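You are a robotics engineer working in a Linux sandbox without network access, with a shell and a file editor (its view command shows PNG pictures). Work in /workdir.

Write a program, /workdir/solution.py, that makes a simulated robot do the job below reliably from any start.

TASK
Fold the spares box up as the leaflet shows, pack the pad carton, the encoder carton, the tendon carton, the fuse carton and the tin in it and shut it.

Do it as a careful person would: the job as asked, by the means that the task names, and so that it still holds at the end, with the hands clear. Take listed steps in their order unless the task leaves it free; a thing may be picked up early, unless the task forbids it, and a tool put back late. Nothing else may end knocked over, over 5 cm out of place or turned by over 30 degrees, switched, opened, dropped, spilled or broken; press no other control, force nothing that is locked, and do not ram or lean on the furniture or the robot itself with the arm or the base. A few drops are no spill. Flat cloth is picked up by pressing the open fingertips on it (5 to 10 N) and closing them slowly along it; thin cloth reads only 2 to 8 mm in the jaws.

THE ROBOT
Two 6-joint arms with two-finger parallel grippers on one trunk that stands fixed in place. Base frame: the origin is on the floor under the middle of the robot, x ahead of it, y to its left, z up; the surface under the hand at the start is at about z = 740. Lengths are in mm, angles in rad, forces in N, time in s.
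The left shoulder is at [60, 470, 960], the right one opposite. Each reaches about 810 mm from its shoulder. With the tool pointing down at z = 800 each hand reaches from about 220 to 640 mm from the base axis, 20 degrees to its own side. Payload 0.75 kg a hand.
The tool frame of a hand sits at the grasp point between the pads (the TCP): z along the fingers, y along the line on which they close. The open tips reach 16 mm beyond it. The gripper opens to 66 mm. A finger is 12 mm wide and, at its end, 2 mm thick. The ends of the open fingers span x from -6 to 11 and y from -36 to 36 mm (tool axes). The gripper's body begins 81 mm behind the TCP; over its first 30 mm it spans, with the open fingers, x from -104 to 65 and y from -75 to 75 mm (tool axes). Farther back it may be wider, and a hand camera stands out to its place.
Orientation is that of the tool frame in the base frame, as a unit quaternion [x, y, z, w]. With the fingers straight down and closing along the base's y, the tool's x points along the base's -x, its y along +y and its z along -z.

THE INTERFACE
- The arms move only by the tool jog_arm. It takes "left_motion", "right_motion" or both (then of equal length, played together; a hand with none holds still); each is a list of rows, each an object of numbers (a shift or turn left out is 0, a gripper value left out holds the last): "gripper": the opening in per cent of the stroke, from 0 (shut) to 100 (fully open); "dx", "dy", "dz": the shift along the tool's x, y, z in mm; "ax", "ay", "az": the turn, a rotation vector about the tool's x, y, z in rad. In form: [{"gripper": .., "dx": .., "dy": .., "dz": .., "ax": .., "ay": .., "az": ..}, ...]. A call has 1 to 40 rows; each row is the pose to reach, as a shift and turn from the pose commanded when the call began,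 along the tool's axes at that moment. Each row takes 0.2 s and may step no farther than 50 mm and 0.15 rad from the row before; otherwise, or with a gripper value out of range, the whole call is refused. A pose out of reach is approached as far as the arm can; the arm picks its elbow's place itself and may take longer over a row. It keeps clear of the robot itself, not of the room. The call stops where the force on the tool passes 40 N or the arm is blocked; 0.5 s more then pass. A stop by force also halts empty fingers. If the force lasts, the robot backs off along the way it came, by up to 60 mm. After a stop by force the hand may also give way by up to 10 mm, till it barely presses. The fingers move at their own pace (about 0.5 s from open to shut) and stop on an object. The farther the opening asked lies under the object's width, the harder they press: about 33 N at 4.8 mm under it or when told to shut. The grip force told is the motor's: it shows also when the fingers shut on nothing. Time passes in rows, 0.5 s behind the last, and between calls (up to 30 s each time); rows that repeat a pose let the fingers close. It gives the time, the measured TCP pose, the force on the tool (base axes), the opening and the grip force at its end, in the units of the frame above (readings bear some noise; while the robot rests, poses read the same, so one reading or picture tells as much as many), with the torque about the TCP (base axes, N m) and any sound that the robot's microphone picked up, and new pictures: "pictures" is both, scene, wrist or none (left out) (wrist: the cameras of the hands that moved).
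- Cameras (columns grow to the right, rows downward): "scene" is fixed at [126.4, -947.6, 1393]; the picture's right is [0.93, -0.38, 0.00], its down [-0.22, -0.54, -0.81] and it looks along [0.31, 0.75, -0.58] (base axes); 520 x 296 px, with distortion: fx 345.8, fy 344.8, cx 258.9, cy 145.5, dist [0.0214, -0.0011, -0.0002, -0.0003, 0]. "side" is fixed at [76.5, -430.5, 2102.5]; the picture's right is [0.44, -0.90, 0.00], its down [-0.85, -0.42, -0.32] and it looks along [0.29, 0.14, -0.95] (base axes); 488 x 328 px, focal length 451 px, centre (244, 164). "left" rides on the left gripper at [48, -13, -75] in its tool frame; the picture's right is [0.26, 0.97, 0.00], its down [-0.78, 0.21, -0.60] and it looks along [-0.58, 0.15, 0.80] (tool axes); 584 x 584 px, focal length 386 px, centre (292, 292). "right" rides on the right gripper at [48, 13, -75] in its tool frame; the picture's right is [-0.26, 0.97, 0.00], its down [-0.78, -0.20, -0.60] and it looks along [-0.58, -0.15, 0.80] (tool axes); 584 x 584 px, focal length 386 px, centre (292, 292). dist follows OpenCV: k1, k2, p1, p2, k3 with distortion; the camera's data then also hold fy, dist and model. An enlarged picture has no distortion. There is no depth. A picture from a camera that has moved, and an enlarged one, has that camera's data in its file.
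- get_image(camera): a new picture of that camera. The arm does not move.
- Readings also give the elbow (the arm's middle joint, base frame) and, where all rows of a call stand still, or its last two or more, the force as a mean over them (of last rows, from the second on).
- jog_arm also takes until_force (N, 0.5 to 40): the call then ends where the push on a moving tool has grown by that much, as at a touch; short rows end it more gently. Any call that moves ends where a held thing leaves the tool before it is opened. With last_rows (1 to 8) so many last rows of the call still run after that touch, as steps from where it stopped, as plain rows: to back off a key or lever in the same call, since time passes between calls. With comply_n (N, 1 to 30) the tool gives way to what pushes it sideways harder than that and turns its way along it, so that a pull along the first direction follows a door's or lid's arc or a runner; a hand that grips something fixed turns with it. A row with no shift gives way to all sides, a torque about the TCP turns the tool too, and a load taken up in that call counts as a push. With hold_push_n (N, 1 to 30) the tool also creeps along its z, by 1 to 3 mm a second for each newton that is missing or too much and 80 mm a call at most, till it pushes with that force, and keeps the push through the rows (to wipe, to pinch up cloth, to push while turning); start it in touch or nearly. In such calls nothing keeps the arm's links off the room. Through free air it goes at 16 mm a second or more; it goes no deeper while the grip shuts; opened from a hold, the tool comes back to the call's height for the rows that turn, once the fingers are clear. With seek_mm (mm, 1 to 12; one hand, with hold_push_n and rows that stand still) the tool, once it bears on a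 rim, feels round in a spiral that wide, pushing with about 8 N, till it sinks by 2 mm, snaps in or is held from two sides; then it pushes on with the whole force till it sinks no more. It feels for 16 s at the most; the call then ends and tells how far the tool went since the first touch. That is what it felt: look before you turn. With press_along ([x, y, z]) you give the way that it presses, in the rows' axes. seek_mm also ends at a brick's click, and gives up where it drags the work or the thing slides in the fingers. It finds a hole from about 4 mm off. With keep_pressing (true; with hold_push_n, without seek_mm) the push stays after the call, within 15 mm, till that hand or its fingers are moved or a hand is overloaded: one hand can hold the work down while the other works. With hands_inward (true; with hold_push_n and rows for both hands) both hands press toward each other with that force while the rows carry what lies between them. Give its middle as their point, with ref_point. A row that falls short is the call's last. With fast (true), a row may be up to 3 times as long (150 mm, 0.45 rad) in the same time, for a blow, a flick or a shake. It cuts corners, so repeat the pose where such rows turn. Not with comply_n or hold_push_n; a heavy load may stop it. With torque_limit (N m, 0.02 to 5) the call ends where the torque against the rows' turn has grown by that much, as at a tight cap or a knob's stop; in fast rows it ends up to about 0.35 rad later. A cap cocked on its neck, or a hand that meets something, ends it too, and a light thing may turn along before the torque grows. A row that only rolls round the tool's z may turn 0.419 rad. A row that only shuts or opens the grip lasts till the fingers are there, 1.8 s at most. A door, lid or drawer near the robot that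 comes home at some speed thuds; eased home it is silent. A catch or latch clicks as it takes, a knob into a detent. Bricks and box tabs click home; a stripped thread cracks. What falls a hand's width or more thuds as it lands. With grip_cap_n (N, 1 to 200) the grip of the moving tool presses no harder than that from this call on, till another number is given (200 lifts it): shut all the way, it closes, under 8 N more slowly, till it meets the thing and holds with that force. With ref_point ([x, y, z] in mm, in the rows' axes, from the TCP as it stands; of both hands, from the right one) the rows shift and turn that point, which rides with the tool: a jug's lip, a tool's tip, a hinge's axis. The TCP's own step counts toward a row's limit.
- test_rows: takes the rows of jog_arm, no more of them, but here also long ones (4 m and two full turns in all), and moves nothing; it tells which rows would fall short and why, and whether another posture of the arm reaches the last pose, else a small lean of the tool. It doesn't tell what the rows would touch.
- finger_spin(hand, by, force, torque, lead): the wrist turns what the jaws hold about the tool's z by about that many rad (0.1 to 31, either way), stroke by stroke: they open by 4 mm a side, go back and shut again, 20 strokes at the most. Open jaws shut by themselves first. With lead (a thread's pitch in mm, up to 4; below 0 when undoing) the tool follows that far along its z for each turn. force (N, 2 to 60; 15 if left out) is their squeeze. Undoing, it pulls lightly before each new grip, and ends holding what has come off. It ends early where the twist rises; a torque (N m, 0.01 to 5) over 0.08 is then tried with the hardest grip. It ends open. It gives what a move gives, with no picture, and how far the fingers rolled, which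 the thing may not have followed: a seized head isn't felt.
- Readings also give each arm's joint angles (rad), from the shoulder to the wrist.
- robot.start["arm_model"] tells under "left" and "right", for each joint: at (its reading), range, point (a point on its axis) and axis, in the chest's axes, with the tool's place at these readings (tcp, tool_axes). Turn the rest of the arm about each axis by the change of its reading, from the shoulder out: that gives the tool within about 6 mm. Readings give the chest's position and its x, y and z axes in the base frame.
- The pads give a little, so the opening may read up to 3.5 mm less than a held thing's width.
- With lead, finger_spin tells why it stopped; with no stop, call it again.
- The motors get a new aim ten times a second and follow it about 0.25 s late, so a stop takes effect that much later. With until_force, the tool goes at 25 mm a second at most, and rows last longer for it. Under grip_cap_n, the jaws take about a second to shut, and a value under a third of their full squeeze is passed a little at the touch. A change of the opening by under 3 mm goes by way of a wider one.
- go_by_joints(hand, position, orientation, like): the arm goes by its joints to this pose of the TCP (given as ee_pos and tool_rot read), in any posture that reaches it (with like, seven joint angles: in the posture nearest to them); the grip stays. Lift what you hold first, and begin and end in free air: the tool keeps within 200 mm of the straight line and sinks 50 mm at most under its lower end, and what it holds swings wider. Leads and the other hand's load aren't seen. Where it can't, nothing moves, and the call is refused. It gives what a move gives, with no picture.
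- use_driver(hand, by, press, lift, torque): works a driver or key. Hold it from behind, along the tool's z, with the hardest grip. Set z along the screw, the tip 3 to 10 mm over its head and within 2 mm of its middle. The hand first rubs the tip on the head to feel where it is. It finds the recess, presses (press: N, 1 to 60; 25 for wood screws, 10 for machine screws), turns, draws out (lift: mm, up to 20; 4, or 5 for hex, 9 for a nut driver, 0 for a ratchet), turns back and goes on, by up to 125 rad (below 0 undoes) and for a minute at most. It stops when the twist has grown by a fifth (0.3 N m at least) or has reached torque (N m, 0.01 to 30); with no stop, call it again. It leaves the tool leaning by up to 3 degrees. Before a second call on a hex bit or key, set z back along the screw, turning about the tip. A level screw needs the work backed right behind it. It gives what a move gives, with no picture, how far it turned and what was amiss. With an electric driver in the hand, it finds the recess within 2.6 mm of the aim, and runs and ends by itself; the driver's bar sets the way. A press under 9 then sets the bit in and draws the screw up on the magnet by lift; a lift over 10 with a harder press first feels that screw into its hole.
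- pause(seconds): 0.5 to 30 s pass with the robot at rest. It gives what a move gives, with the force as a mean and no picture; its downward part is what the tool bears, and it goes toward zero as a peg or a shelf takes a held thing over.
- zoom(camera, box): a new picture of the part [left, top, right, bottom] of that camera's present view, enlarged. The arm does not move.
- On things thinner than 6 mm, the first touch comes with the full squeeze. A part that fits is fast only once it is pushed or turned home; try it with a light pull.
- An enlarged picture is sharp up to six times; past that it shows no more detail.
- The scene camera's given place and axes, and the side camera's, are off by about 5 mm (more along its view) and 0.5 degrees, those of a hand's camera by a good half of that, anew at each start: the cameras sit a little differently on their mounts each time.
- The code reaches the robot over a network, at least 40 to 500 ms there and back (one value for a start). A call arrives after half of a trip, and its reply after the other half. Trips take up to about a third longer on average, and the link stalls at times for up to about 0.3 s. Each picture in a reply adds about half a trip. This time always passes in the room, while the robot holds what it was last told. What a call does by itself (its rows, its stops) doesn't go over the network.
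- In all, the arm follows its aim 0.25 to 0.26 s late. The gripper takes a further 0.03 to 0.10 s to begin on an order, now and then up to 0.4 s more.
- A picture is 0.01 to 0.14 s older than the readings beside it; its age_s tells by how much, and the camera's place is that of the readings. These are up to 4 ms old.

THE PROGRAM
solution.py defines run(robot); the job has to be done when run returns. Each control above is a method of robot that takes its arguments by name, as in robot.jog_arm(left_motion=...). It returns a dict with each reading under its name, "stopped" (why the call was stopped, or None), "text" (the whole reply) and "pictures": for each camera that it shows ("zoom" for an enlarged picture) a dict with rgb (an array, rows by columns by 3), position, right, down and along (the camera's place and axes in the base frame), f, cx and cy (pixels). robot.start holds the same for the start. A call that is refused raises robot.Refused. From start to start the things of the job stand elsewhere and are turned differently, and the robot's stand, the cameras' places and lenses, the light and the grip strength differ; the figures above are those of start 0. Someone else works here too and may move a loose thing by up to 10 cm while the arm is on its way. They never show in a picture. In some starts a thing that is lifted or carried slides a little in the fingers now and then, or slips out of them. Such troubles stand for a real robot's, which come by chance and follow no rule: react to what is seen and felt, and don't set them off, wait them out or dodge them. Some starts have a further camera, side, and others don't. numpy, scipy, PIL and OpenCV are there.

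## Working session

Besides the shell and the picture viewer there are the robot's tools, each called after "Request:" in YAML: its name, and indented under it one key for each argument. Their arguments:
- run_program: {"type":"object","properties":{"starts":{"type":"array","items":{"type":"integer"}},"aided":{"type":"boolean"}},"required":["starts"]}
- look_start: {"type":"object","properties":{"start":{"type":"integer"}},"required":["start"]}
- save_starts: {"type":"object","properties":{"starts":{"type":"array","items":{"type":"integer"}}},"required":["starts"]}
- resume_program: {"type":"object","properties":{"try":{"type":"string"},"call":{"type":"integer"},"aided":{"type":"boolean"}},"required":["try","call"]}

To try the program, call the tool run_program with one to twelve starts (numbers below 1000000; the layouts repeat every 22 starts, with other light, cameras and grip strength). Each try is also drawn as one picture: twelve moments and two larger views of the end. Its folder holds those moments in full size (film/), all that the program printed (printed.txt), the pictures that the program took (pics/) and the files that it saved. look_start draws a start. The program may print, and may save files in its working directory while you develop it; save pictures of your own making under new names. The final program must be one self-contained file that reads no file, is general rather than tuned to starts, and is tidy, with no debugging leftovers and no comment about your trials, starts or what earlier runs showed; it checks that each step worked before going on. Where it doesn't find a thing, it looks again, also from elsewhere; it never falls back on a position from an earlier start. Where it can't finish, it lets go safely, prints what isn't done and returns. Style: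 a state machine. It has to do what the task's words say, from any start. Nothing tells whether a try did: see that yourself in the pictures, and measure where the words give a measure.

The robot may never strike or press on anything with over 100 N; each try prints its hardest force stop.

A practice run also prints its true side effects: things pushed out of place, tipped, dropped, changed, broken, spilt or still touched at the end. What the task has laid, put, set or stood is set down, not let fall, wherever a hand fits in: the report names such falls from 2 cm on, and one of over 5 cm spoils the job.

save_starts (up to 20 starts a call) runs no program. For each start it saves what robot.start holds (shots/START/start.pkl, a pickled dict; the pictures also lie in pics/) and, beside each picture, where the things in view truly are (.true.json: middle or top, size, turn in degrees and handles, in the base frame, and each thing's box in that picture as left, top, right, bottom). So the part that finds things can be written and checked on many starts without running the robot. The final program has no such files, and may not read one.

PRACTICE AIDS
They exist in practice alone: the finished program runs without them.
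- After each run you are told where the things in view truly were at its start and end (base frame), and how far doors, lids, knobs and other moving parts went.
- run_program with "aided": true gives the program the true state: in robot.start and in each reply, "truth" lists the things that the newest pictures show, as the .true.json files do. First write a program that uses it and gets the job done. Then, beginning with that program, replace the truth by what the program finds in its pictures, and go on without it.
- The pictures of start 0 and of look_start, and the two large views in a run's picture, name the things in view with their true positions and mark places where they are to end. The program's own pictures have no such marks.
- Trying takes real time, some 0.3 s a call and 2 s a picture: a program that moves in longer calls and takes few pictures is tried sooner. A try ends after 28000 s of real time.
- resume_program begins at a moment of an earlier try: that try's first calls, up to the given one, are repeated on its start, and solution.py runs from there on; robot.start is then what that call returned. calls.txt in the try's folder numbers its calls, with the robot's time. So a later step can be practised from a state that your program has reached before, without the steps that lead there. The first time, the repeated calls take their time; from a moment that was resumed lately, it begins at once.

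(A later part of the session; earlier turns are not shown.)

```bash
cd /workdir && cat src/i_job.py && cat ex/all.py && cat src/z_dev.py
```

```text
# ---------------------------------------------------------------- the job

class GiveUp(Exception):
    """A step has failed too often."""


class Job(Carrying):
    """The state machine. Each state checks whether its step is done and, if not, works on it; it gives the next state."""

    STEPS = {
        "get_ready": "finding the blank and the things", "fold_sides": "the side walls", "fold_ears": "the ears",
        "fold_front": "the front wall", "fold_lid_flaps": "the lid's wings and flap", "fold_back": "the back wall",
        "pack": "the packing", "shut": "shutting the lid",
    }

    def __init__(self, robot):
        super().__init__(robot)
        self.state = "get_ready"
        self.tries = collections.Counter()
        self.astray = False             # whether the box has to be moved for a hand to reach its work

    def run(self):
        lost = False
        try:
            while self.state:
                try:
                    if lost:
                        self.recover()
                    lost = False
                    following = getattr(self, self.state)()
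                    if following != self.state:
                        self.state, self.misfits, self.astray = following, 0, False
                except Trouble as trouble:
                    print(f"Trouble with {self.STEPS[self.state]}: {trouble}.")
                    self.attempt(self.state, 10)
                    lost, self.astray = True, self.astray or isinstance(trouble, OutOfReach)
            print("The box is folded, packed and shut.")
        except GiveUp:
            steps = list(self.STEPS.values())[list(self.STEPS).index(self.state):]
            print("Not done: " + "; ".join(steps) + ".")
        try:
            self.withdraw()
        except Trouble as trouble:
            print(f"The hands could not be drawn clear: {trouble}.")

    def attempt(self, step, limit):
        self.tries[step] += 1
        if self.tries[step] > limit:
            raise GiveUp

    def withdraw(self):
        """Sets down what a hand carries, lets go of the card, and takes both hands up and away."""
        for arm in (self.left, self.right):
            if arm.told is None:
                self.anchor(arm)
            if arm.load is not None and arm.width > 8:
                height = carry(arm.pose, arm.load)[:, 2].min() - TABLE
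                with contextlib.suppress(Trouble):
                    self.move(arm, [shifted(arm.pose, -Z * height)], speed=30, free=False, until_force=12)
            arm.load = None
            if clearance(arm.pose, hand_blocks(arm.width), self.obstacles(arm)) < 30:
                here = arm.pose
                self.follow(arm, [(here, min(STROKE, arm.width + 35 * (arm.width > 0.7)))] * 3, grip_cap_n=200)
                for way in (Z * 40 - here[:3, 2] * 85, -here[:3, 2] * 80, Z * 50):
                    if arm.ik(shifted(here, way)) is not None:
                        self.move(arm, [shifted(here, way)], speed=70)
                        break
            arm.busy = False
        for arm in (self.left, self.right):
            self.rest(arm, margin=40)

    def recover(self):
        self.withdraw()
        if self.state != "get_ready":
            self.survey()

    # ---- where the box is worked on

    def station(self, work):
        """The place at which the arms reach all they need to, and the fingers find the table beside the blank."""
        least, front, yaw = {"near side": (385, 152, 0), "tray": (359, 100, 0.05), "lid": (385, 142, -0.015)}[work]
        return vec(max(least, self.table.front + front), min(-42, self.table.end - 228), yaw)

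    def misplaced(self, station):
        off = self.tracker.place - station
        return not (-12 < off[0] < 14 and -22 < off[1] < 16 and abs(off[2]) < 0.1)

    def zone(self, station):
        """The cells that the blank and the fingers beside it need, here, at the stations and on the way."""
        boxes = [blend(self.tracker.box, on_table(station), share) for share in np.linspace(0, 1, 9)]
        stations = [on_table(self.station(work)) for work in ("tray", "lid")]
        apron = [carry(box, [(-30, 190, 0), (30, 190, 0), (20, 228, 0), (-20, 228, 0)]) for box in stations]
        return self.table.footprint(boxes + stations) | self.table.paint(apron)

    def find_items(self):
        for item in self.items:
            if item.place is None:
                self.attempt(("search", item.name), 6)
                self.release()
                self.search(item)

    def clear_table(self, station):
        """Sets aside one thing that is in the way; tells whether there was one."""
        self.find_items()
        zone, box = self.zone(station), on_table(self.station("lid"))
        near = cv2.dilate(zone, kernel(5))
        blocking = [item for item in self.items if not item.packed and near[self.table.cells(item.points())].any()]
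        for item in sorted(blocking, key=lambda item: (self.grasps(item) + [(np.inf,)])[0][0]):
            for margin in (13, 9):
                plan = self.park_plan(item, cv2.dilate(zone, kernel(margin)), lambda it: (self.packing(it, box) + [None])[0])
                if plan:
                    self.attempt(("park", item.name), 8)
                    self.release()
                    self.transfer(*plan[1:], False)
                    return True
        return False

    def bring(self, station):
        """Does one move toward having the box at the station; tells whether one was needed."""
        if self.clear_table(station):
            return True
        if self.astray:
            station = station + self.random.uniform(-1, 1, 3) * (6, 8, 0.03)
        elif not self.misplaced(station) or self.tries[self.state, "slide"] > 5:
            return False
        self.tries[self.state, "slide"] += 1
        self.astray = False
        self.release()
        self.inspect(self.slide(station))
        return True

    def release(self):
        for arm in (self.left, self.right):
            self.unhold(arm)

    def crease(self, name, least, stand, overfold=None):
        """Does one move toward a panel resting at `least` degrees; tells whether one was needed."""
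        angle = self.angle(name)
        if angle >= least - 2.5 * self.tries[name, "over"]:
            return False
        self.attempt(name, 10)
        if angle < (50 if name in self.elusive else 30):
            arm = self.tip_up([name])
        elif angle < 57 or not overfold:
            arm = self.stand(name, stand)
        else:
            arm = self.overfold(name, overfold)
            self.tries[name, "over"] += 1
        self.inspect(arm)
        return True

    # ---- the states

    def get_ready(self):
        views = self.calibrate()
        for item in self.items:
            self.spot(item, views)
        return "fold_sides"

    def fold_sides(self):
        station = self.station("near side" if self.angle(("side", -1)) < 57 else "tray")
        handle = max(SIDES, key=self.angle)
        least = 50 if handle in self.elusive else 40
        if self.angle(handle) < least:
            if self.clear_table(station):
                return self.state
            if self.angle(handle) > 5:
                self.crease(handle, least, 135)
            else:
                self.attempt("first side", 6)
                self.inspect(self.tip_up(SIDES))
            return self.state
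        if self.bring(station) or any(self.crease(side, 81, 135, 148) for side in SIDES):
            return self.state
        return "fold_ears"

    def fold_ears(self):
        ears = [ear for ear in EARS if self.angle(ear) < 78 - 4 * self.tries[ear]]
        if not ears:
            self.unhold(self.right)
            return "fold_front"
        if self.bring(self.station("tray")):
            return self.state
        arm, helper = (self.left, self.right) if ears[0][2] > 0 else (self.right, self.left)
        self.unhold(arm)
        if not helper.busy:
            self.hold(helper, -122 * ears[0][2], 20, 7)
        self.attempt(ears[0], 4)
        self.fold_ear(arm, ears[0])
        self.inspect(arm)
        return self.state

    def fold_front(self):
        self.tries["upright"] += self.angle("front") > 85 and self.angle("rim") + self.angle("inner") > 168
        if "front" in self.tracker.locked or self.tries["upright"] > 3:
            self.tracker.lock(TRAY)
            return "fold_lid_flaps"
        if self.bring(self.station("tray")):
            return self.state
        if self.angle("front") < 20 and self.angle("inner") < 17:
            self.attempt("inner", 6)
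            self.tip_up(["inner"], [self.left])
        else:
            self.attempt("front", 9)
            if not self.right.busy:
                self.hold(self.right, -38, 16, 8)
            if self.angle("front") < 20:
                self.lift_front()
            else:
                self.roll_front()
        self.inspect(self.left)
        return self.state

    def fold_lid_flaps(self):
        if (self.bring(self.station("lid")) or any(self.crease(wing, 87, 120, 162) for wing in WINGS)
                or self.crease("flap", 50, 105)):
            return self.state
        return "fold_back"

    def fold_back(self):
        if self.elevation() > 14:
            return "pack"
        if not self.bring(self.station("lid")):
            self.attempt("back", 4)
            self.raise_back()
            self.inspect(self.right)
        return self.state

    def pack(self):
        waiting = [item for item in self.items if not item.packed]
        if not waiting:
            return "shut" if self.check_contents() else self.state
        if self.astray and self.bring(self.station("lid")):
            return self.state
        self.find_items()
        fallen = [item for item in waiting if np.abs(self.in_box(item)[:, :2].mean(axis=0)).max() < 70]
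        for item in fallen:
            if self.tries["pack", item.name] > 3 or not self.pack_plan(item):
                item.packed = True
                return self.state
        zone = cv2.dilate(self.table.paint(self.tracker.solids()), kernel(11))
        for most, item in itertools.product((DEAD_END, np.inf), fallen or waiting):
            direct = self.pack_plan(item)
            plan = direct or self.park_plan(item, zone, self.pack_plan)
            if plan and (direct or plan[0] < most):
                self.attempt(("pack", item.name), 8)
                self.transfer(*plan[1:], bool(direct))
                return self.state
        for item in waiting:
            item.place = None
        raise OutOfReach("no hand can take " + " or ".join("the " + item.name for item in waiting))

    def check_contents(self):
        """Looks into the box; tells whether all the things lie in it."""
        arm = self.left
        self.make_way(arm)
        self.tracker.loosen(6)
        steep = [q for q in self.viewpoints(arm, [self.tracker.box[:3, 3]], 60, (230, 300))
                 if np.linalg.norm((arm.fk(q) @ self.cameras[arm.name].mount - self.tracker.box)[:2, 3]) < 75]
        self.vantage(arm, steep, 0.2)
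        view = self.look(arm)
        for item in self.items:
            item.place, quality = item.find(view, self.tracker.place[:2], 70, 2)
            if quality < 0.4:
                item.place, item.packed = None, False
        return all(item.packed for item in self.items)

    def shut(self):
        lid, held = self.angle("back") + self.angle("lid"), self.right.busy
        if not held and lid > 177 - 1.5 * self.tries["press"]:
            return None
        if lid > 165 and (not held or self.angle("flap") > 66):
            self.attempt("press", 4)
            self.press_lid()
            self.survey()
            return self.state
        if held:
            self.attempt("tuck", 6)
            self.tuck_flap()
        elif self.elevation() < 12:
            return "fold_back"
        elif self.astray and self.elevation() < 55:
            self.bring(self.station("lid"))
        else:
            self.attempt("lift", 5)
            self.lift_lid()
        self.inspect(self.left)
        return self.state


def run(robot):
    Job(robot).run()
STOP_AT = lambda g: sum(g.tries[s] for s in Job.STEPS) > 7 or g.robot.t > 2400
VERBOSE=('roll_front','stand','slide','overfold')
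# ---------------------------------------------------------------- DEV ONLY
import pickle, base64, zlib, traceback, time as _time
np.set_printoptions(suppress=True, linewidth=250, precision=1)
STOP_AT = None; VERBOSE = (); SNAP = None
TN={('side',1):'left side',('side',-1):'right side','inner':'inner wall','rim':'wall top','front':'front wall','back':'back wall','lid':'lid','flap':'lid flap',('wing',1):'left lid wing',('wing',-1):'right lid wing',
    ('ear',1,1):'left front ear',('ear',-1,1):'right front ear',('ear',1,-1):'left back ear',('ear',-1,-1):'right back ear'}
def short(c): return c if isinstance(c,str) else c[0][0]+''.join('+' if k>0 else '-' for k in c[1:])
def say(*a):
    with open('say.txt', 'a') as f: print(*a, file=f)

class Spy:
    def __init__(s, robot, n0=0):
        s._r = robot; s.start = robot.start; s.Refused = robot.Refused; s.n = n0; s.log = []; s.truth = {}; s.fresh = {}; s.t = 0; s.job = None; s.last = {}
        s.note(robot.start)
    def note(s, r):
        s.fresh = {t['name'].replace('spares box ', ''): t for t in r.get('truth') or []}
        s.truth.update(s.fresh); s.t = r.get('time_s', s.t); s.last.update({k: v for k, v in r.items() if k not in ('pictures', 'truth')})
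    def __getattr__(s, name):
        f = getattr(s._r, name)
        def g(**kw):
            r = f(**kw); s.n += 1; s.note(r)
            if r.get('stopped'): say('  STOP', s.n, r['stopped'][:90], [r.get(a + '_contact_force') for a in ('left', 'right')])
            for l in r['text'].split('\n'):
                if l.startswith('heard') or 'out of reach' in l: say('  ', s.n, l[:200])
            return r
        return g

class DevJob(Job):
    op = ''
    def truebox(g):
        b = g.robot.truth.get('spares box'); return vec(b['centre'][0], b['centre'][1], wrap(np.radians(b['yaw'] + 180))) if b else None
    def true_angles(g):
        return {c: g.robot.fresh[n]['now'] for c, n in TN.items() if 'now' in g.robot.fresh.get(n, {})}
    def status(g):
        T = g.true_angles(); A = g.tracker.angles; S = dict(zip(CREASES, np.degrees(g.tracker.spread[3:17]))); tb = g.truebox()
        s = ' '.join(f"{short(c)}={A[c]:.0f}" + (f"~{S[c]:.0f}" if S[c] > 2.5 else '') + (f"({T[c]:.0f})" if c in T and abs(T[c] - A[c]) > 1.5 else '') for c in CREASES if abs(A[c]) > 2.5 or abs(T.get(c, 0)) > 2.5)
        tilt = g.robot.fresh.get('spares box', {}).get('tilt')
        return f"box {g.tracker.place * (1, 1, 57.3)}" + (f" err {(g.tracker.place - tb) * (1, 1, 57.3)}" if tb is not None else '') + (f' TILT {tilt}' if tilt and tilt > 1 else '') + ' ' + s
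    def fit(g, views, search=True):
        before = g.tracker.x.copy(), g.tracker.cov.astype(np.float32); ok = super().fit(views, search); mis = [g.tracker.mismatch(v) for v in views]
        g.robot.log.append(dict(n=g.robot.n, views=[(v.camera, v.n, getattr(v, 'motors', None)) for v in views], search=search, before=before, after=g.tracker.x.copy(), mis=mis, truth=g.true_angles(), box=g.truebox(), op=g.op))
        say(f"   {g.robot.n} look {''.join(v.camera[0] for v in views)} mis={mis}", g.status()); return ok
    def view(g, arm=None, picture=None):
        v = super().view(arm, picture); v.n = 0 if picture else g.robot.n; return v
    def sight(g, arm, item):
        off = super().sight(arm, item); t = g.robot.truth.get(item.name)
        say(f"   {g.robot.n} sight {item.name} {item.place * (1, 1, 57.3)} q {item.q:.2f} off {off:.0f}", '' if not t else f"err {item.place[:2] - t['centre'][:2]} {(np.degrees(item.place[2]) - t['yaw'] + 90) % 180 - 90:.0f}"); return off
    def check_contents(g):
        ok = super().check_contents(); B = np.linalg.inv(g.tracker.box)
        say('   contents', *[f"{i.name[:3]} {i.q:.2f} {carry(B, (*i.place[:2], 0))[:2] if i.packed else ''}" for i in g.items]); return ok
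    def spot(g, item, views):
        ok = super().spot(item, views); t = g.robot.truth.get(item.name); say(f"   spot {item.name[:3]} {item.q:.2f}", item.place[:2] if ok else '', t['centre'][:2] if t else ''); return ok
    def tell(g, arm, tag=''):
        B = np.linalg.inv(g.tracker.box); p = B @ arm.pose; a = B @ arm.aimed; r = g.robot.last; b = g.robot.fresh.get('spares box', {})
        say(f"     {g.robot.n} {arm.name[0]} {tag} {f'[other w={g.other(arm).width} g={r.get(g.other(arm).name + "_grasp_force")}]' if g.other(arm).busy and g.other(arm).width > 1 else ''} at {p[:3, 3]} d {(p - a)[:3, 3]} w={arm.width}/{arm.opening:.0f} g={r.get(arm.name + '_grasp_force')} |", ' '.join(f'{short(c)}={v:.1f}' if c in ('front', 'rim', 'inner') else f'{short(c)}={v:.0f}' for c, v in g.true_angles().items() if abs(v) > 2.5), b.get('centre', ''), b.get('tilt', ''))
    def play(g, arm, track, free=True, **options):
        try: super().play(arm, track, free, **options)
        finally:
            if g.op in VERBOSE or 'all' in VERBOSE: g.tell(arm, 'free' if free else '')
    def follow(g, arm, steps, **options):
        if g.op in VERBOSE and len(steps[-1]) > 2 and len(steps) < 3: say('        F', np.linalg.inv(g.tracker.box)[:3, :3] @ steps[-1][2])
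        super().follow(arm, steps, **options)
    def easiest(g, plans):
        c = super().easiest(plans); s = c[0] if isinstance(c, tuple) else c
        if isinstance(s, Stance): say(f"     stance {s.arm.name[0]} {short(s.crease)} {s.station} {s.roll:.0f}", c[1] if isinstance(c, tuple) else '')
        elif g.op in VERBOSE: say('     way', c)
        return c
    def snap(g):
        d = {k: v for k, v in g.__dict__.items() if k not in ('robot', 'cameras', 'left', 'right', 'tracker', 'table', 'items')}
        items = [{k: v for k, v in i.__dict__.items() if k in ('place', 'base', 'packed', 'refuted')} for i in g.items]
        pickle.dump(dict(n=g.robot.n, own=d, items=items, start=g.robot.start0, **{k: getattr(g, k).__dict__ for k in ('left', 'right', 'tracker', 'table')}), open(f'snap_{g.robot.n:03d}_{g.state}.pkl', 'wb'))
        pickle.dump(g.robot.log, open('log.pkl', 'wb'))

_find = Item.find
def _f(s, *a, **k):
    p, s.q = _find(s, *a, **k); return p, s.q
Item.find = _f
def _state(name):
    def f(g):
        g.snap()
        if STOP_AT and STOP_AT(g): raise SystemExit
        return getattr(Job, name)(g)
    return f
def _op(name):
    def f(g, *a, **k):
        say(f"{g.robot.n} t={g.robot.t:.0f} {g.state} {name}", *[x.name if hasattr(x, 'name') else f'{x.arm.name[0]} {x.item.name} lean {x.cost * 15:.0f}' if isinstance(x, Grasp) else x for x in a if not callable(x)])
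        old, g.op = g.op, name
        try: return getattr(Job, name)(g, *a, **k)
        except Trouble as e: say('  TROUBLE', g.robot.n, name, e); raise
        finally: g.op = old
    return f
for _n in Job.STEPS: setattr(DevJob, _n, _state(_n))
for _n in 'calibrate survey withdraw search transfer hold tip_up stand overfold slide fold_ear lift_front roll_front raise_back lift_lid tuck_flap press_lid'.split(): setattr(DevJob, _n, _op(_n))

def experiment(g): g.run()

def run(robot):
    st = pickle.loads(zlib.decompress(base64.b64decode(SNAP))) if SNAP else None
    spy = Spy(robot, st['n'] if st else 0); now = spy.start
    if st: spy.start = st['start']
    spy.start0 = {k: v for k, v in spy.start.items() if k not in ('truth', 'text')}
    spy.start0['pictures'] = {k: dict(p, rgb=np.zeros((584, 584, 3), np.uint8) if k in ('left', 'right') else None) for k, p in spy.start['pictures'].items()}
    if not st: open('start0.z', 'wb').write(zlib.compress(pickle.dumps(spy.start0)))
    spy.start0['pictures'] = {k: dict(p, rgb=None) for k, p in spy.start0['pictures'].items()}
    if st: spy.start = dict(spy.start, pictures={k: dict(p, rgb=np.zeros((584, 584, 3), np.uint8)) for k, p in spy.start['pictures'].items()})
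    g = DevJob(spy)
    if st:
        g.__dict__.update(st['own'])
        for k in ('left', 'right', 'tracker', 'table'): getattr(g, k).__dict__.update(st[k])
        for i, d in zip(g.items, st['items']): i.__dict__.update(d)
    t0 = _time.time()
    try: experiment(g)
    except SystemExit: pass
    except Exception: say('\n'.join(l for l in traceback.format_exc().split('\n') if '~~' not in l and '^^' not in l)[-900:])
    finally:
        g.snap(); say('END', g.robot.n, g.state, f't={g.robot.t:.0f} real={_time.time() - t0:.0f} cpu={_time.process_time():.0f}', g.status())
```

```bash
cd /workdir && sed -n 292,325p src/g_moves.py && cat src/b_arm.py
```

```text
        self.approach(arm, lambda: at(start, 85, splay, *way), 45)
        self.tracker.expect(ear, max(start, 45), 30)
        self.move(arm, [at(start, 32, splay, *way)], speed=70)
        self.follow(arm, [(at(start, 32, splay * share, *way), opening)
                          for share, opening in ((1, 30), (0.7, 15), (0.3, 0), (0, 0), (0, 0))])
        self.check_card(arm)
        self.move(arm, [at(a, 32.5, 0, *way) for a in np.linspace(start, top, 15)], speed=50, free=False)
        self.call("pause", seconds=3)
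        self.move(arm, [at(a, 32, 0, *way) for a in np.linspace(top, 90, 5)], speed=50, free=False)
        self.let_go(arm, 25)
        self.tracker.expect(ear, 0.565 * top, 5)
        self.tracker.expect(("side", side), self.angle(("side", side)), 2)

    def lift_front(self):
        """Takes the tipped-up inner wall in the jaws, creases it, and draws the front wall upright by it."""
        arm, width, lean = self.left, breadth("inner"), 25
        stance = self.stance("inner", lambda s: [s.pose(50, 78, -lean), s.pose(40, 2, -lean), s.holding(34, inner=80),
                                                 s.holding(34, front=45, inner=40), s.holding(34, front=86, inner=5)], [arm])

        def depth():
            return min(24, (width * sind(self.angle("inner")) + 0.25) / cosd(lean))

        def opening_for(angle):
            return deep * np.tan(np.radians(90 - lean - angle)) + CARD * sind(lean + angle)

        def under(angle, opening, out=0.0, lift=0.0):
            tip = (out, lift + CARD / 2) + width * direction(angle) - deep * direction(90 - lean) + CARD / 2 * direction(-lean)
            return stance.pose(*tip, -lean, -opening / 2)

        start, deep = min(self.angle("inner"), 60), depth()
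        self.approach(arm, lambda: under(start, 40, 14, 75), 50)
        start, deep = min(self.angle("inner"), 60), depth()
        wide, out = min(STROKE, opening_for(start) + 20), deep * sind(lean) + 6
        self.tracker.expect("inner", 33, 15)
# ---------------------------------------------------------------- the arms

TIP = pose((3.6, 0, 16))                                   # the fingertips' middle, seen from the TCP
STROKE = 66.0                                              # the fingers' widest opening
JOINTS = [0, 1, 3, 4, 5, 6]                                # the readings that are real joints
PLAY = vec(3.0, 15.0, 9.5, 3.0, 4.5, 2.5) * 1e-3           # half of each joint's dead band, rad
SAG = vec(0, 2.3, 1.7, 0, 0, 0) * 1e-3                     # rad per N m of the arm's weight
STIFFNESS = vec(75, 220, 170, 60, 100, 10)                 # N m per rad
JOINT_STEP = vec(0.10, 0.08, 0.11, 0.13, 0.13, 0.25)       # rad per row in free travel
FORWARD = np.column_stack([-Z, Y, X])                      # the tool's axes with a straight wrist
BODY = np.array([[(-30, -75, -135), (30, 75, -97)], [(-108, -25, -140), (0, 25, -97)],
                 [(20, -35, -130), (70, 35, -80)], [(-40, -40, -260), (40, 40, -135)]], float)


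def hand_blocks(opening, load=None):
    """Opposite corners of blocks that bound a hand, in its own frame: the body's first, then the rest."""
    blocks = list(BODY)
    for near, far in ((0, 8), (8, 20), (20, 34), (34, 52), (52, 97)):
        half, thickness = min(6 + 0.18 * (near + far), 33), min(2 + 0.225 * (near + far), 30)
        blocks += [[(-half, y, -far), (half, y + thickness, -near)] for y in (opening / 2, -opening / 2 - thickness)]
    return np.array(blocks + ([] if load is None else [[load.min(axis=0), load.max(axis=0)]]))


def block_points(blocks, count):
    """A lattice of points in each block, `count` along each edge."""
    shares = np.array(list(itertools.product(np.linspace(0, 1, count), repeat=3)))
    return (blocks[:, :1] + shares * np.diff(blocks, axis=1)).reshape(-1, 3)


def gap(hand, blocks, obstacles):
    """The distance between a hand's blocks and the nearest of the obstacles' points, up to 60."""
    local = (obstacles - hand[:3, 3]) @ hand[:3, :3]
    local = local[np.all((local > blocks[:, 0].min(axis=0) - 60) & (local < blocks[:, 1].max(axis=0) + 60), axis=1)]
    outside = np.maximum(blocks[:, 0] - local[:, None], local[:, None] - blocks[:, 1])
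    return (np.linalg.norm(np.maximum(outside, 0), axis=2) + np.minimum(outside.max(axis=2), 0)).min(initial=60)


def clearance(hand, blocks, obstacles):
    """The same, with the table and the robot's trunk as further obstacles."""
    corners = carry(hand, block_points(blocks, 2))
    return min(gap(hand, blocks, obstacles), corners[:, 2].min() - TABLE, off_trunk(corners) + 12)


def off_trunk(points):
    """How far the points are from the space that the robot keeps free round its trunk."""
    return (points[:, ::2] - (178, 855)).max(axis=1).min()


HULL = block_points(hand_blocks(STROKE), 3)


class Arm:
    """One arm's kinematics, and what it was last told.

    Joint vectors are true angles: the motors' readings plus `zero`, which is found from pictures.
    """

    def __init__(self, start, name):
        model = start["arm_model"][name]
        points = np.array(model["point"]) + start["chest position"]
        self.name = name
        self.sign = model["axis"][0][2]
        self.limits = np.array(model["range"])[JOINTS]
        self.shoulder = points[1]
        upper = points[3] - points[1]
        self.upper = np.linalg.norm(upper)
        self.fore = np.linalg.norm(points[5] - points[3])
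        self.hand = np.linalg.norm(np.add(model["tcp"], start["chest position"]) - points[5])
        heading = rot(Z * self.sign * model["at"][0]) @ X
        self.crank = np.arctan2(upper @ heading, upper[2]) - model["at"][1]
        self.zero = np.zeros(6)
        self.bias = np.zeros(6)         # lag that sag and dead band leave unexplained
        self.drive = np.zeros(6)        # the side of its dead band on which each joint is driven
        self.effort = np.zeros(6)       # how far each joint is commanded beyond its goal, to push
        self.told = None                # the TCP pose that the robot takes as commanded
        self.opening = STROKE
        self.busy = False               # whether it holds the box while the other hand works
        self.load = None                # points of the thing that it carries, in the hand's frame
        self.read(start)
        self.goal = self.joints

    def read(self, reply):
        self.tcp = pose(reply[self.name + "_ee_pos"],
                        Rotation.from_quat(reply[self.name + "_tool_rot"]).as_matrix())
        self.motors = np.array(reply[self.name + "_joint angles"])[JOINTS]
        self.width = reply[self.name + "_grip_width"]
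        self.force = np.linalg.norm(reply[self.name + "_contact_force"])
        for _ in range(2):              # the pose is read more finely than the angles
            tip, axes, points = self.chain(self.motors)
            wanted = self.tcp @ TIP
            jacobian = np.vstack([np.cross(axes, tip[:3, 3] - points).T / 0.1, axes.T / 0.001])
            miss = np.r_[(wanted - tip)[:3, 3] / 0.1, rotvec(wanted[:3, :3] @ tip[:3, :3].T) / 0.001]
            self.motors += np.linalg.solve(jacobian.T @ jacobian + np.eye(6) / 0.001 ** 2, jacobian.T @ miss)

    @property
    def joints(self):
        return self.motors + self.zero

    @property
    def pose(self):
        return self.fk(self.joints)

    @property
    def aimed(self):
        return self.fk(self.goal)

    def chain(self, q):
        """The hand's pose, and each joint's axis and a point on it."""
        base = rot(Z * self.sign * q[0])
        elbow = self.shoulder + base @ rot(Y * (q[1] + self.crank)) @ Z * self.upper
        fore = base @ rot(Y * (q[1] + q[2] - np.pi / 2))
        wrist = elbow + fore[:, 0] * self.fore
        bent = fore @ rot(X * self.sign * q[3]) @ rot(Y * q[4])
        tip = pose(wrist + bent[:, 0] * self.hand, bent @ rot(X * self.sign * q[5]) @ FORWARD) @ TIP
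        axes = np.array([Z * self.sign, base[:, 1], base[:, 1], fore[:, 0] * self.sign,
                         bent[:, 1], bent[:, 0] * self.sign])
        return tip, axes, np.array([self.shoulder, self.shoulder, elbow, wrist, wrist, wrist])

    def fk(self, q):
        return self.chain(q)[0]

    def ik(self, tip, margin=0.03):
        """The joints for a hand pose, elbow up and wrist bent down; None where it is out of reach."""
        reach = carry(tip, -TIP[:3, 3] - Z * self.hand) - self.shoulder
        span = np.linalg.norm(reach)
        if not 150 < span < self.upper + self.fore - 4:
            return None
        heading = np.arctan2(reach[1], reach[0])
        lift = np.arccos((self.upper ** 2 + span ** 2 - self.fore ** 2) / (2 * self.upper * span))
        bend = np.arccos((span ** 2 - self.upper ** 2 - self.fore ** 2) / (2 * self.upper * self.fore))
        q1 = np.arccos(reach[2] / span) - lift - self.crank
        q2 = bend + self.crank
        m = (rot(Z * heading) @ rot(Y * (q1 + q2 - np.pi / 2))).T @ tip[:3, :3] @ FORWARD.T
        q = vec(self.sign * heading, q1, q2, self.sign * np.arctan2(m[1, 0], -m[2, 0]),
                np.arccos(np.clip(m[0, 0], -1, 1)), self.sign * np.arctan2(m[0, 1], m[0, 2]))
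        motors = q - self.zero
        margin = margin * vec(1, 0.25, 1, 1, 1, 1)
        inside = (motors > self.limits[:, 0] + margin).all() and (motors < self.limits[:, 1] - margin).all()
        return q if inside and q[4] > 0.2 else None

    def solve(self, tip):
        q = self.ik(tip, margin=0.0)
        if q is None:
            raise OutOfReach(f"the {self.name} hand can't reach {np.round(tip[:3, 3])}")
        return q

    def sag(self, q):
        """How far the arm's weight turns each joint from its command."""
        tip, axes, points = self.chain(q)
        shoulder, elbow, wrist = points[1:4]
        outer = 0.73 * (0.3 * elbow + 0.7 * wrist) + 0.72 * (0.55 * wrist + 0.45 * tip[:3, 3])
        inner = 0.8 * (0.28 * shoulder + 0.72 * elbow)
        lever = np.cross(axes[1], Z) * 9.81e-3
        return SAG * vec(0, (inner + outer - 2.25 * shoulder) @ lever, (outer - 1.45 * elbow) @ lever, 0, 0, 0)

    def command(self, q):
        """The TCP pose to command so that the joints come to rest at q."""
        drive = np.clip(self.drive + self.effort / PLAY * 6, -1, 1)
        return self.fk(q - self.zero - self.sag(q) - self.bias + PLAY * drive + self.effort) @ pose(-TIP[:3, 3])

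    def pushing(self, q, force, point=None):
        """The effort with which the hand, at the joints q, exerts the force at the point or its tips."""
        tip, axes, pivots = self.chain(q)
        return np.cross(axes, (tip[:3, 3] if point is None else point) - pivots) @ force * 1e-3 / STIFFNESS

    def resisting(self, shift):
        """The force that would make the hand give way by this shift."""
        tip, axes, pivots = self.chain(self.goal)
        levers = np.cross(axes, tip[:3, 3] - pivots)
        return np.linalg.solve(levers.T @ (levers * 1e-3 / STIFFNESS[:, None]), shift)

    def strain(self, poses):
        """How awkward it is to pass through these poses; infinite if it can't be done."""
        joints = []
        for tip in poses:
            joints.append(self.ik(tip, margin=0.1))
            if (joints[-1] is None or joints[-1][4] < 0.28 or np.abs(joints[-1] - joints[-2:][0]).max() > 2
                    or off_trunk(carry(tip, HULL)) < 6):
                return np.inf
        q = np.array(joints)
        span = np.abs(self.upper + self.fore * np.exp(1j * (q[:, 2] - self.crank)))
        return np.max((np.maximum(span - 520, 0) / 35) ** 2 + (np.maximum(330 - span, 0) / 25) ** 2
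                      + (np.maximum(0.5 - q[:, 4], 0) / 0.2) ** 2 + (q[:, 5] / 2.4) ** 6)

    def line(self, poses, speed, spin):
        """Joint vectors, one a row, that lead from the last goal straight through the poses."""
        out, here, q = [], self.aimed, self.goal
        for there in poses:
            length, angle = apart(here, there)
            count = max(1, int(np.ceil(max(length / speed, angle / spin) * 5 - 1e-6)))
            for i in range(1, count + 1):
                following = self.solve(blend(here, there, i / count))
                if np.abs(following - q).max() > 1.0:
                    raise OutOfReach(f"the {self.name} wrist would have to flip")
                out += self.sweep(q, following)
                q = following
            here = there
        return out

    @staticmethod
    def sweep(start, end):
        """Joint vectors, one a row, that lead evenly from start to end."""
        count = max(1, int(np.ceil(np.abs((end - start) / JOINT_STEP).max())))
        return list(start + np.outer(np.arange(1, count + 1) / count, end - start))


class Hands:
    """Moves the arms, making up for their joints' sag and dead band."""

    def __init__(self, robot):
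        self.robot = robot
        self.left, self.right = Arm(robot.start, "left"), Arm(robot.start, "right")
        self.clicks = 0

    def other(self, arm):
        return self.left if arm is self.right else self.right

    def call(self, control, **arguments):
        try:
            reply = getattr(self.robot, control)(**arguments)
        except self.robot.Refused as refusal:
            raise Trouble(f"{control} was refused: {refusal}") from None
        for arm in (self.left, self.right):
            if arm.name + "_ee_pos" in reply:
                arm.read(reply)
        self.clicks += sum(line.count("click") for line in reply["text"].splitlines() if line.startswith("heard"))
        return reply

    def anchor(self, arm):
        """Makes the commanded pose known, by commanding the pose that the arm is in."""
        arm.goal, arm.drive, arm.effort = arm.joints, np.zeros(6), np.zeros(6)
        arm.told = arm.command(arm.goal)
        try:
            if self.call("go_by_joints", hand=arm.name, position=arm.told[:3, 3].tolist(),
                         orientation=Rotation.from_matrix(arm.told[:3, :3]).as_quat().tolist())["stopped"]:
                arm.told = arm.tcp
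        except Trouble:
            arm.told = arm.tcp

    def play(self, arm, track, free=True, **options):
        """Plays (joints, opening, effort), one a row; `free` tells that the hand touches nothing."""
        if arm.told is None:
            self.anchor(arm)
        pending, last = [], arm.joints if free else arm.goal
        for q, opening, arm.effort in track:
            arm.drive = np.clip(arm.drive + (q - last) / 0.002, -1, 1)
            pending.append((arm.command(q), opening))
            last = q
        arm.goal, arm.opening, _ = track[-1]
        while pending:
            rows, here = [], arm.told
            for there, opening in pending:
                parts = int(np.divide(apart(here, there), (48, 0.145)).max()) + 1
                rows += [(blend(here, there, k / parts), opening) for k in range(1, parts + 1)]
                here = there
            origin, arm.told, pending = np.linalg.inv(arm.told), rows[:40][-1][0], rows[40:]
            motion = [self.row(origin @ there, opening) for there, opening in rows[:40]]
            reply = self.call("jog_arm", **{arm.name + "_motion": motion}, **options)
            fault = reply["stopped"] or "out of reach" * ("out of reach" in reply["text"])
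            if "held thing" in fault and arm.load is None:          # card slides between the fingers as it folds
                row = re.search(r"row (\d+)", fault)
                pending = rows[(int(row[1]) if row else len(motion)) - 1:]
                self.reanchor(self.other(arm))
                if self.other(arm).busy:
                    self.grip(self.other(arm), self.other(arm).opening)
                self.reanchor(arm)
            elif fault:
                for each in (self.left, self.right):                # a stop resets the commands of both
                    each.told, each.goal = None, each.joints
                raise Trouble(fault)

    def reanchor(self, arm):
        """Anchors an arm after a stop, keeping its plan."""
        planned = arm.goal, arm.drive, arm.effort
        self.anchor(arm)
        arm.goal, arm.drive, arm.effort = planned

    @staticmethod
    def row(step, opening):
        values = [*step[:3, 3], *rotvec(step[:3, :3]), np.clip(100 * opening / STROKE, 0, 100)]
        return dict(zip(("dx", "dy", "dz", "ax", "ay", "az", "gripper"), map(float, values)))

    def move(self, arm, poses, opening=None, speed=120.0, spin=0.6, free=True, **options):
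        """Leads a hand straight through the poses, at `speed` mm and `spin` rad a second at most."""
        opening = arm.opening if opening is None else opening
        self.play(arm, [(q, opening, np.zeros(6)) for q in arm.line(poses, speed, spin)], free, **options)

    def follow(self, arm, steps, **options):
        """Leads a hand, in touch with its work, through (pose, opening[, force[, point]]), one a row."""
        track = []
        for there, opening, *push in steps:
            q = arm.solve(there)
            track.append((q, opening, arm.pushing(q, *push) if push else np.zeros(6)))
        self.play(arm, track, False, **options)

    def steer(self, arm, steps, most, force, gain=0.6):
        """Leads a hand through (pose, opening), pushing with what it takes, up to `most` N; gives that force."""
        for i in range(0, len(steps), 2):
            self.follow(arm, [(there, opening, force) for there, opening in steps[i:i + 2]])
            miss = (arm.aimed - arm.pose)[:3, 3]
            if np.linalg.norm(miss) > 16:
                raise Trouble(f"something holds the {arm.name} hand off its path")
            force = force + gain * arm.resisting(miss)
            force = force * most / max(np.linalg.norm(force), most)
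        return force

    def settle(self, arm, within=1.5):
        """In free air, corrects the hand until it is that near its goal."""
        for _ in range(3):
            miss = arm.joints - arm.goal
            if apart(arm.pose, arm.aimed)[0] < within and np.abs(miss).max() < 0.012:
                break
            arm.bias += 0.5 * np.clip(miss, -0.012, 0.012) * (np.abs(arm.drive) > 0.9)
            self.play(arm, [(arm.goal, arm.opening, arm.effort)])

    def grip(self, arm, opening, **options):
        self.play(arm, [(arm.goal, opening, arm.effort)] * 2, False, **options)

    def lift(self, arm, height, **options):
        self.move(arm, [shifted(arm.aimed, Z * height)], **options)
```

```bash
cd /workdir && cat src/f_rig.py && cat src/c_box.py && cat tools/s.sh tools/sum.sh tools/roll.sh tools/sub.py b
```

```text
# ---------------------------------------------------------------- hands and eyes together

DETOURS = sorted(itertools.product((0, 0.25, 0.5), (0, 0.05, 0.1, 0.2, 0.35)), key=lambda d: d[0] + d[1])
WANTED = np.r_[[1, 1, 0.005], [0.025] * 14, [0.001] * 12, [0.5, 0.5, 0.5, 0.001, 0.001, 0.001] * 3]
MISMATCH = 1500.0               # mm² of a picture that may disagree with the box's model


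def cramp(room, wanted=15):
    """The cost of having less room than wanted."""
    return (max(wanted - room, 0) / 5) ** 2


class Rig(Hands):
    """The hands with their cameras, and what these have told of the table and the things on it."""

    def __init__(self, robot):
        super().__init__(robot)
        self.tracker, self.table, self.items = Tracker(), Table(), make_items()
        self.random = np.random.default_rng(0)
        self.misfits = 0                # pictures that the model has not fitted, in the present step
        self.table_tones = {name: np.zeros((0, 3)) for name in ("left", "right", "scene")}
        self.cameras = {arm.name: View(robot.start["pictures"][arm.name], arm) for arm in (self.left, self.right)}

    def angle(self, crease):
        return self.tracker.angles[crease]

    # ---- travel

    def obstacles(self, arm, but=None, planning=False):
        """Points of all that stands up from the table, and of the other hand unless that can make way."""
        other = self.other(arm)
        points = [self.tracker.placed(*SURFACE), self.table.leaflet(), self.table.clutter]
        points += [item.points() for item in self.items if item.place is not None and item is not but]
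        if other.busy or not planning:
            points.append(carry(other.pose, block_points(hand_blocks(other.width), 4)))
        points = np.vstack(points)
        return points[points[:, 2] > TABLE + 7]

    def fly(self, arm, there, opening=None, margin=18.0):
        """Sweeps by the joints to a pose, on the least detour that keeps clear of everything."""
        opening = arm.opening if opening is None else opening
        start, end = arm.goal, arm.solve(there)
        blocks, obstacles = hand_blocks(max(opening, arm.width), arm.load), self.obstacles(arm)
        routes = []
        for swing, rise in DETOURS:
            detour = vec(-swing, -rise, 0, 0, 0, 0)
            corners = [start, start + detour, end + detour, end] if detour.any() else [start, end]
            path = [q for a, b in zip(corners, corners[1:]) for q in arm.sweep(a, b)]
            hands = [arm.fk(start)] + [arm.fk(a + (b - a) * k) for a, b in zip([start] + path, path) for k in (0.5, 1)]
            room = np.array([clearance(hand, blocks, obstacles) for hand in hands])
            way = np.cumsum([0] + [np.dot(apart(a, b), (1, 60)) for a, b in zip(hands, hands[1:])])
            wanted = np.minimum(margin, np.minimum(room[0] + 0.15 * way, room[-1] + 0.15 * (way[-1] - way)) - 2)
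            if np.all(np.array(path) - arm.zero > arm.limits[:, 0]):
                routes.append(((room - wanted).min(), path))
                if routes[-1][0] >= 0:
                    break
        spare, path = max(routes, key=lambda route: route[0])
        if spare < 3 - margin:
            raise Trouble(f"the {arm.name} hand has no free way")
        self.play(arm, [(q, opening, np.zeros(6)) for q in path])

    def rest(self, arm, **options):
        """Takes a hand to where it waits, high up on its own side."""
        there = hand_pose((330, 400 * np.sign(arm.shoulder[1]), 960), -Z, Y)
        if apart(there, arm.aimed)[0] > 20:
            self.fly(arm, there, **options)

    def make_way(self, arm):
        if not self.other(arm).busy:
            self.rest(self.other(arm))

    # ---- looking

    def view(self, arm=None, picture=None):
        """A new picture from a hand's camera or the scene's; the first ones teach the table's colour."""
        camera = arm.name if arm else "scene"
        view = View(picture or self.call("get_image", camera=camera)["pictures"][camera], arm)
        self.tracker.aim(view)
        if len(self.table_tones[camera]) < 3000:
            samples = view.tones_at(Table.GRID, cv2.erode(self.table.bare * np.uint8(1), kernel(5)) > 0) if arm else []
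            if len(samples) < 100:
                samples = view.tones_at(level_grid((435, -100), (185, 300), 6))
            self.table_tones[camera] = np.vstack([self.table_tones[camera], samples])
        if not len(self.table_tones[camera]):
            raise Trouble(f"the {camera} camera shows no table")
        view.balance(self.table_tones[camera])
        return view

    def fit(self, views, search=True):
        """Corrects the tracker by the views; gives the area in which a hand's view then disagrees with it."""
        self.tracker.fit(views, search)
        for arm in (self.left, self.right):
            zero = self.tracker.x[Tracker.ZERO[arm.name]].copy()
            arm.goal, arm.zero = arm.goal + zero - arm.zero, zero
        return max([0] + [self.tracker.mismatch(view) for view in views if view.arm])

    def look(self, arm):
        """Corrects the tracker by a picture from where the hand is."""
        view, before = self.view(arm), copy.deepcopy(self.tracker.__dict__)
        if self.fit([view]) > MISMATCH * max(1, self.misfits):
            self.tracker.__dict__ = before
            self.misfits += 1
            raise Trouble("the box does not look as it should")
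        return view

    def viewpoints(self, arm, targets, count, distances=(180, 320)):
        """Joint vectors, well clear of everything, from which the hand's camera looks at some of the targets."""
        blocks, obstacles, found = hand_blocks(STROKE), self.obstacles(arm), []
        for _ in range(6000):
            along = unit(vec(*self.random.uniform(-0.9, 0.9, 2), -1))
            hand = hand_pose((0, 0, 0), along, rot(Z * self.random.uniform(-np.pi, np.pi)) @ Y)
            camera = hand @ self.cameras[arm.name].mount
            sight = camera[:3, :3] @ unit(vec(0, -0.25, 1))
            hand[:3, 3] = self.random.choice(targets) - sight * self.random.uniform(*distances) - camera[:3, 3]
            q = arm.ik(hand, margin=0.2) if sight[2] < -0.55 and hand[0, 3] > 240 else None
            if q is not None and abs(q[3]) < 1.2 and abs(q[5]) < 2.5 and clearance(hand, blocks, obstacles) > 45:
                found.append(q)
                if len(found) == count:
                    break
        return sorted(found, key=lambda q: len(arm.sweep(arm.goal, q)))

    def vantage(self, arm, candidates, toll):
        """Goes to that candidate from which a picture tells most, less a toll for each row of the way."""
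        model, known, costs = copy.copy(self.cameras[arm.name]), np.linalg.inv(self.tracker.cov), []
        for q in candidates:
            model.motors = q - arm.zero
            left = np.linalg.inv(known + self.tracker.promise(model))[:len(WANTED), :len(WANTED)]
            costs.append(np.linalg.slogdet(np.eye(len(WANTED)) + left / np.outer(WANTED, WANTED))[1]
                         + toll * len(arm.sweep(arm.goal, q)))
        if not costs:
            raise Trouble(f"the {arm.name} hand finds no place to look from")
        q = candidates.pop(np.argmin(costs))
        if q is not arm.goal:
            self.fly(arm, arm.fk(q), margin=25)

    def doubtful(self):
        """Points of the panels whose creases are least known."""
        doubt = self.tracker.spread[Tracker.ANGLES]
        flat, _, panels = EDGES
        chosen = CARRIES[doubt > 0.5 * doubt.max()].any(axis=0)[panels]
        return self.tracker.placed(flat[chosen], panels[chosen])

    def inspect(self, arm):
        """Looks at the box from such places that its place and its creases become known."""
        self.make_way(arm)
        for _ in range(3):
            self.vantage(arm, [arm.goal] + self.viewpoints(arm, self.doubtful(), 90)[:24], 0.2)
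            self.look(arm)
            if self.known():
                break

    def known(self):
        return np.all(self.tracker.spread[Tracker.BOX] < 2.2 * WANTED[Tracker.BOX])

    def approach(self, arm, hover, opening):
        """Goes to hover(), a pose that depends on where the box is, and looks from there."""
        for _ in range(3):
            there = hover()
            self.fly(arm, there, opening)
            self.tracker.loosen(3)
            self.look(arm)
            if apart(there, hover())[0] < 8:
                return
        raise Trouble("the box keeps moving")

    def calibrate(self):
        """Finds the flat blank, and by it the joints' zeros and the cameras' mounts; gives the views."""
        views = [self.view(picture=self.robot.start["pictures"]["scene"])] if self.left.told is None else []
        for arm in (self.right, self.left):
            self.rest(arm, margin=60)
        views.append(self.view())
        tracker = self.tracker
        tracker.__init__()
        tracker.reset(tracker.PLACE, (400, -150, 0), (110, 130, 1.2))
        tracker.search(views)
        tracker.reset(tracker.PLACE, tracker.place, (10, 10, 0.05))
        self.fit(views, search=False)
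        self.table.__init__()
        for view in views:
            self.table.note(view, tracker.box)
        for arm in (self.right, self.left):
            candidates = self.viewpoints(arm, tracker.placed(*SURFACE), 60, (200, 330))
            for _ in range(6):
                self.vantage(arm, candidates, 0.05)
                views.append(self.view(arm))
                self.fit(views[-1:], search=False)
            self.rest(arm)
        self.table.__init__()
        for view in views:
            tracker.aim(view)
            self.table.note(view, tracker.box)
        if sum(tracker.mismatch(view) > MISMATCH for view in views if view.arm) > 1:
            raise Trouble("the pictures of the blank disagree")
        tracker.fix_rig()
        return views

    def survey(self):
        """Finds the box anew, wherever it has got to, from the scene's camera and both hands'."""
        tracker = self.tracker
        for doubt in (1, 2, 3):
            before = copy.deepcopy(tracker.__dict__)
            tracker.loosen(25 * doubt, 6 * doubt)
            views = [self.view()]
            tracker.search(views)
            for arm in (self.right, self.left):
                self.make_way(arm)
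                self.vantage(arm, self.viewpoints(arm, tracker.placed(*SURFACE), 30, (300, 400)), 0.05)
                views.append(self.view(arm))
            if self.fit(views) < MISMATCH or doubt == 3:
                break
            tracker.__dict__ = before
        if not self.known():
            self.inspect(self.left if self.doubtful()[:, 1].mean() > 0 else self.right)
# ---------------------------------------------------------------- the box's shape

CARD = 2.5                      # thickness


def both_halves(half):
    return half + [(-x, y) for x, y in half[::-1]]


def make_panels():
    """name: (parent, a point of the crease, the way out from it, outline), as the blank lies flat."""
    panels = {
        "floor": (None, (0, 0), Y, both_halves([(81.4, 86.6), (81.4, -86.7)])),
        "front": ("floor", (0, 86.6), Y, both_halves([(83, 137.6), (83, 86.6)])),
        "rim": ("front", (0, 137.6), Y, both_halves([(78.8, 144.4), (78.8, 137.6)])),
        "inner": ("rim", (0, 144.4), Y, both_halves([(27, 193.5), (28.5, 196.6), (61.5, 196.6), (63, 193.5),
                                                     (76, 193.5), (78.8, 144.4)])),
        "back": ("floor", (0, -86.7), -Y, both_halves([(81.5, -86.7), (81.5, -137.5)])),
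        "lid": ("back", (0, -137.5), -Y, both_halves([(77.5, -137.5), (77.5, -301.3)])),
        "flap": ("lid", (0, -301.3), -Y, both_halves([(72.3, -301.3), (60.5, -344.3)])),
    }
    side = [(81.4, 84.1), (132.5, 84.1), (132.5, -84.1), (81.4, -84.1)]
    ear = [(84.8, 142.4), (120.8, 142.4), (130.8, 122.7), (130.8, 83.2), (84.8, 83.2)]
    wing = [(77.5, -144.3), (86, -146.3), (94, -151.5), (103, -161), (111.5, -174.5), (120.2, -191.7),
            (120.2, -278), (77.5, -294.3)]
    for s in (1, -1):
        panels["side", s] = ("floor", (81.4 * s, 0), X * s, [(x * s, y) for x, y in side])
        for e in (1, -1):
            panels["ear", s, e] = (("side", s), (0, 83.2 * e), Y * e, [(x * s, y * e) for x, y in ear])
        panels["wing", s] = ("lid", (76.4 * s, 0), X * s, [(x * s, y) for x, y in wing])
    return {name: (parent, vec(*point, CARD / 2), way, np.array([(x, y, CARD / 2) for x, y in outline]))
            for name, (parent, point, way, outline) in panels.items()}


PANELS = make_panels()
CREASES = list(PANELS)[1:]
SIDES = [("side", -1), ("side", 1)]
WINGS = [("wing", -1), ("wing", 1)]
EARS = [("ear", 1, -1), ("ear", -1, -1), ("ear", 1, 1), ("ear", -1, 1)]
TRAY = {"front": 89.5, "rim": 78, "inner": 102, ("side", -1): 88.8, ("side", 1): 88.8,
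        ("ear", -1, 1): 89.6, ("ear", 1, 1): 89.6}      # the creases' angles when the tabs are home


def edge_samples(step=4.0):
    """Points along all the panels' outlines, the outward direction at each, and its panel's number."""
    points, outward, panels = [], [], []
    for number, (_, _, _, outline) in enumerate(PANELS.values()):
        for a, b in zip(outline, np.roll(outline, -1, axis=0)):
            length = np.linalg.norm(b - a)
            normal = np.cross(b - a, Z) / length
            for s in np.linspace(2.5, length - 2.5, max(2, int(length / step))) if length >= 8 else ():
                points.append(a + (b - a) * s / length)
                outward.append(normal * np.sign(normal @ (a - outline.mean(axis=0))))
                panels.append(number)
    return np.array(points), np.array(outward), np.array(panels)


def surface_samples(step=18):
    """Points spread over all the panels, and each one's panel's number."""
    points, panels = list(EDGES[0][::2]), list(EDGES[2][::2])
    for number, (_, _, _, outline) in enumerate(PANELS.values()):
        low, high = outline.min(axis=0) + step, outline.max(axis=0) - step / 2
        for x, y in itertools.product(np.arange(low[0], high[0], step), np.arange(low[1], high[1], step)):
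            points.append((x, y, CARD / 2))
            panels.append(number)
    return np.array(points), np.array(panels)


def lineage(name):
    """The creases between a panel and the floor."""
    return [] if name == "floor" else [name] + lineage(PANELS[name][0])


EDGES = edge_samples()
SURFACE = surface_samples()
CARRIES = np.array([[crease in lineage(name) for name in PANELS] for crease in CREASES])
HINGES = {name: np.cross(PANELS[name][2], Z) for name in CREASES}


def folded(angles, floor=np.eye(4)):
    """Where each panel is carried when the creases are at these angles (degrees; flat if left out)."""
    frames = {"floor": floor}
    for name in CREASES:
        parent, point = PANELS[name][:2]
        frames[name] = frames[parent] @ turn(HINGES[name], np.radians(angles.get(name, 0.0)), point)
    return frames


def breadth(name):
    """How far a panel reaches from its crease, tabs aside."""
    _, point, way, outline = PANELS[name]
    return ((outline - point) @ way).max() - 3.1 * (name == "inner")


def crease_frame(name, station=0.0):
    """A frame on the table under a crease of the flat blank, with y pointing out from it."""
    _, point, way, _ = PANELS[name]
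    return pose(point * (1, 1, 0) + np.abs(HINGES[name]) * station, np.column_stack([HINGES[name], way, Z]))
#!/bin/bash
# s.sh RUN START [from-call] [to-call]
awk -v a=${3:-0} -v b=${4:-99999} '{ n=($1 ~ /^[0-9]+$/)?$1:(($2 ~ /^[0-9]+$/)?$2:n); if (n>=a && n<=b) print }' /workdir/runs/$1*_start$2/say.txt | grep -v "sight.* q 0.[6-9][0-9] off [0-9] " | sed -E 's/  */ /g; s/mis=\[0\] //; s/fold_//; s/\[ /[/g; s/ \]/]/g; s/ e[+-][+-]=(8[4-9]|90)(~[0-9])?(\((8[4-9]|90)\))?//g; s/, 74[12].0\] 0$/]/; s/\.0\b//g' | cut -c1-${W:-190}
#!/bin/bash
# sum.sh RUN : one block per start
for d in /workdir/runs/$1_start*; do echo "== ${d##*_start}: $(tail -1 $d/printed.txt | cut -c1-80) | $(grep '^END' $d/say.txt | cut -d' ' -f2-4)"; 
grep -E "^[0-9]+ t=" $d/say.txt | awk '{print $4}' | sort | uniq -c | awk '{printf "%s:%s ",$2,$1}' | sed -E 's/(calibrate|raise_back|lift_lid|press_lid|tuck_flap|lift_front|roll_front|withdraw|survey):1 //g; s/fold_ear:4 //'; echo
grep -E "TROUBLE|Error|STOP.*force" $d/say.txt | cut -c1-110; done
#!/bin/bash
# roll.sh RUN START : compact trace of each roll_front
awk '/^[0-9]+ t=/{f=($4=="roll_front"); if(f)print "--",$1} f' runs/$1_start$2/say.txt | grep -vE "^ +F|stance|way| r (free)? ?(\[other[^]]*\])? *at" | sed -E 's/  */ /g; s/\[ /[/g; s/ \]/]/g; s/ e[+-][+-]=[0-9()~]+//g; s/\[other[^]]*\] //; s/mis=\[[0-9]+\] //; s/box \[[^]]*\] //; s/ at \[[-0-9.]+ / at [/; s/ g=[0-9.]+//; s/(front|rim|inner)=([-0-9]+)\.[0-9]/\1=\2/g; s/front=/f/; s/rim=/r/; s/inner=/i/; s/ \[[0-9]+, [-0-9]+(, [0-9]+)?\]//' | cut -c1-${W:-110}
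def sub(p,*pairs):
    p='/workdir/src/'+p+'.py' if '/' not in p else p
    s=open(p).read()
    for a,b in pairs:
        assert s.count(a)>=1,(p,a); s=s.replace(a,b)
    open(p,'w').write(s)
#!/bin/bash
# ./b ex/p.py [run call]
cd /workdir
if [ -n "$2" ]; then ./build.py $1 $(ls runs/$2*/snap_$(printf %03d $3)_*.pkl | head -1); else ./build.py $1; fi
```

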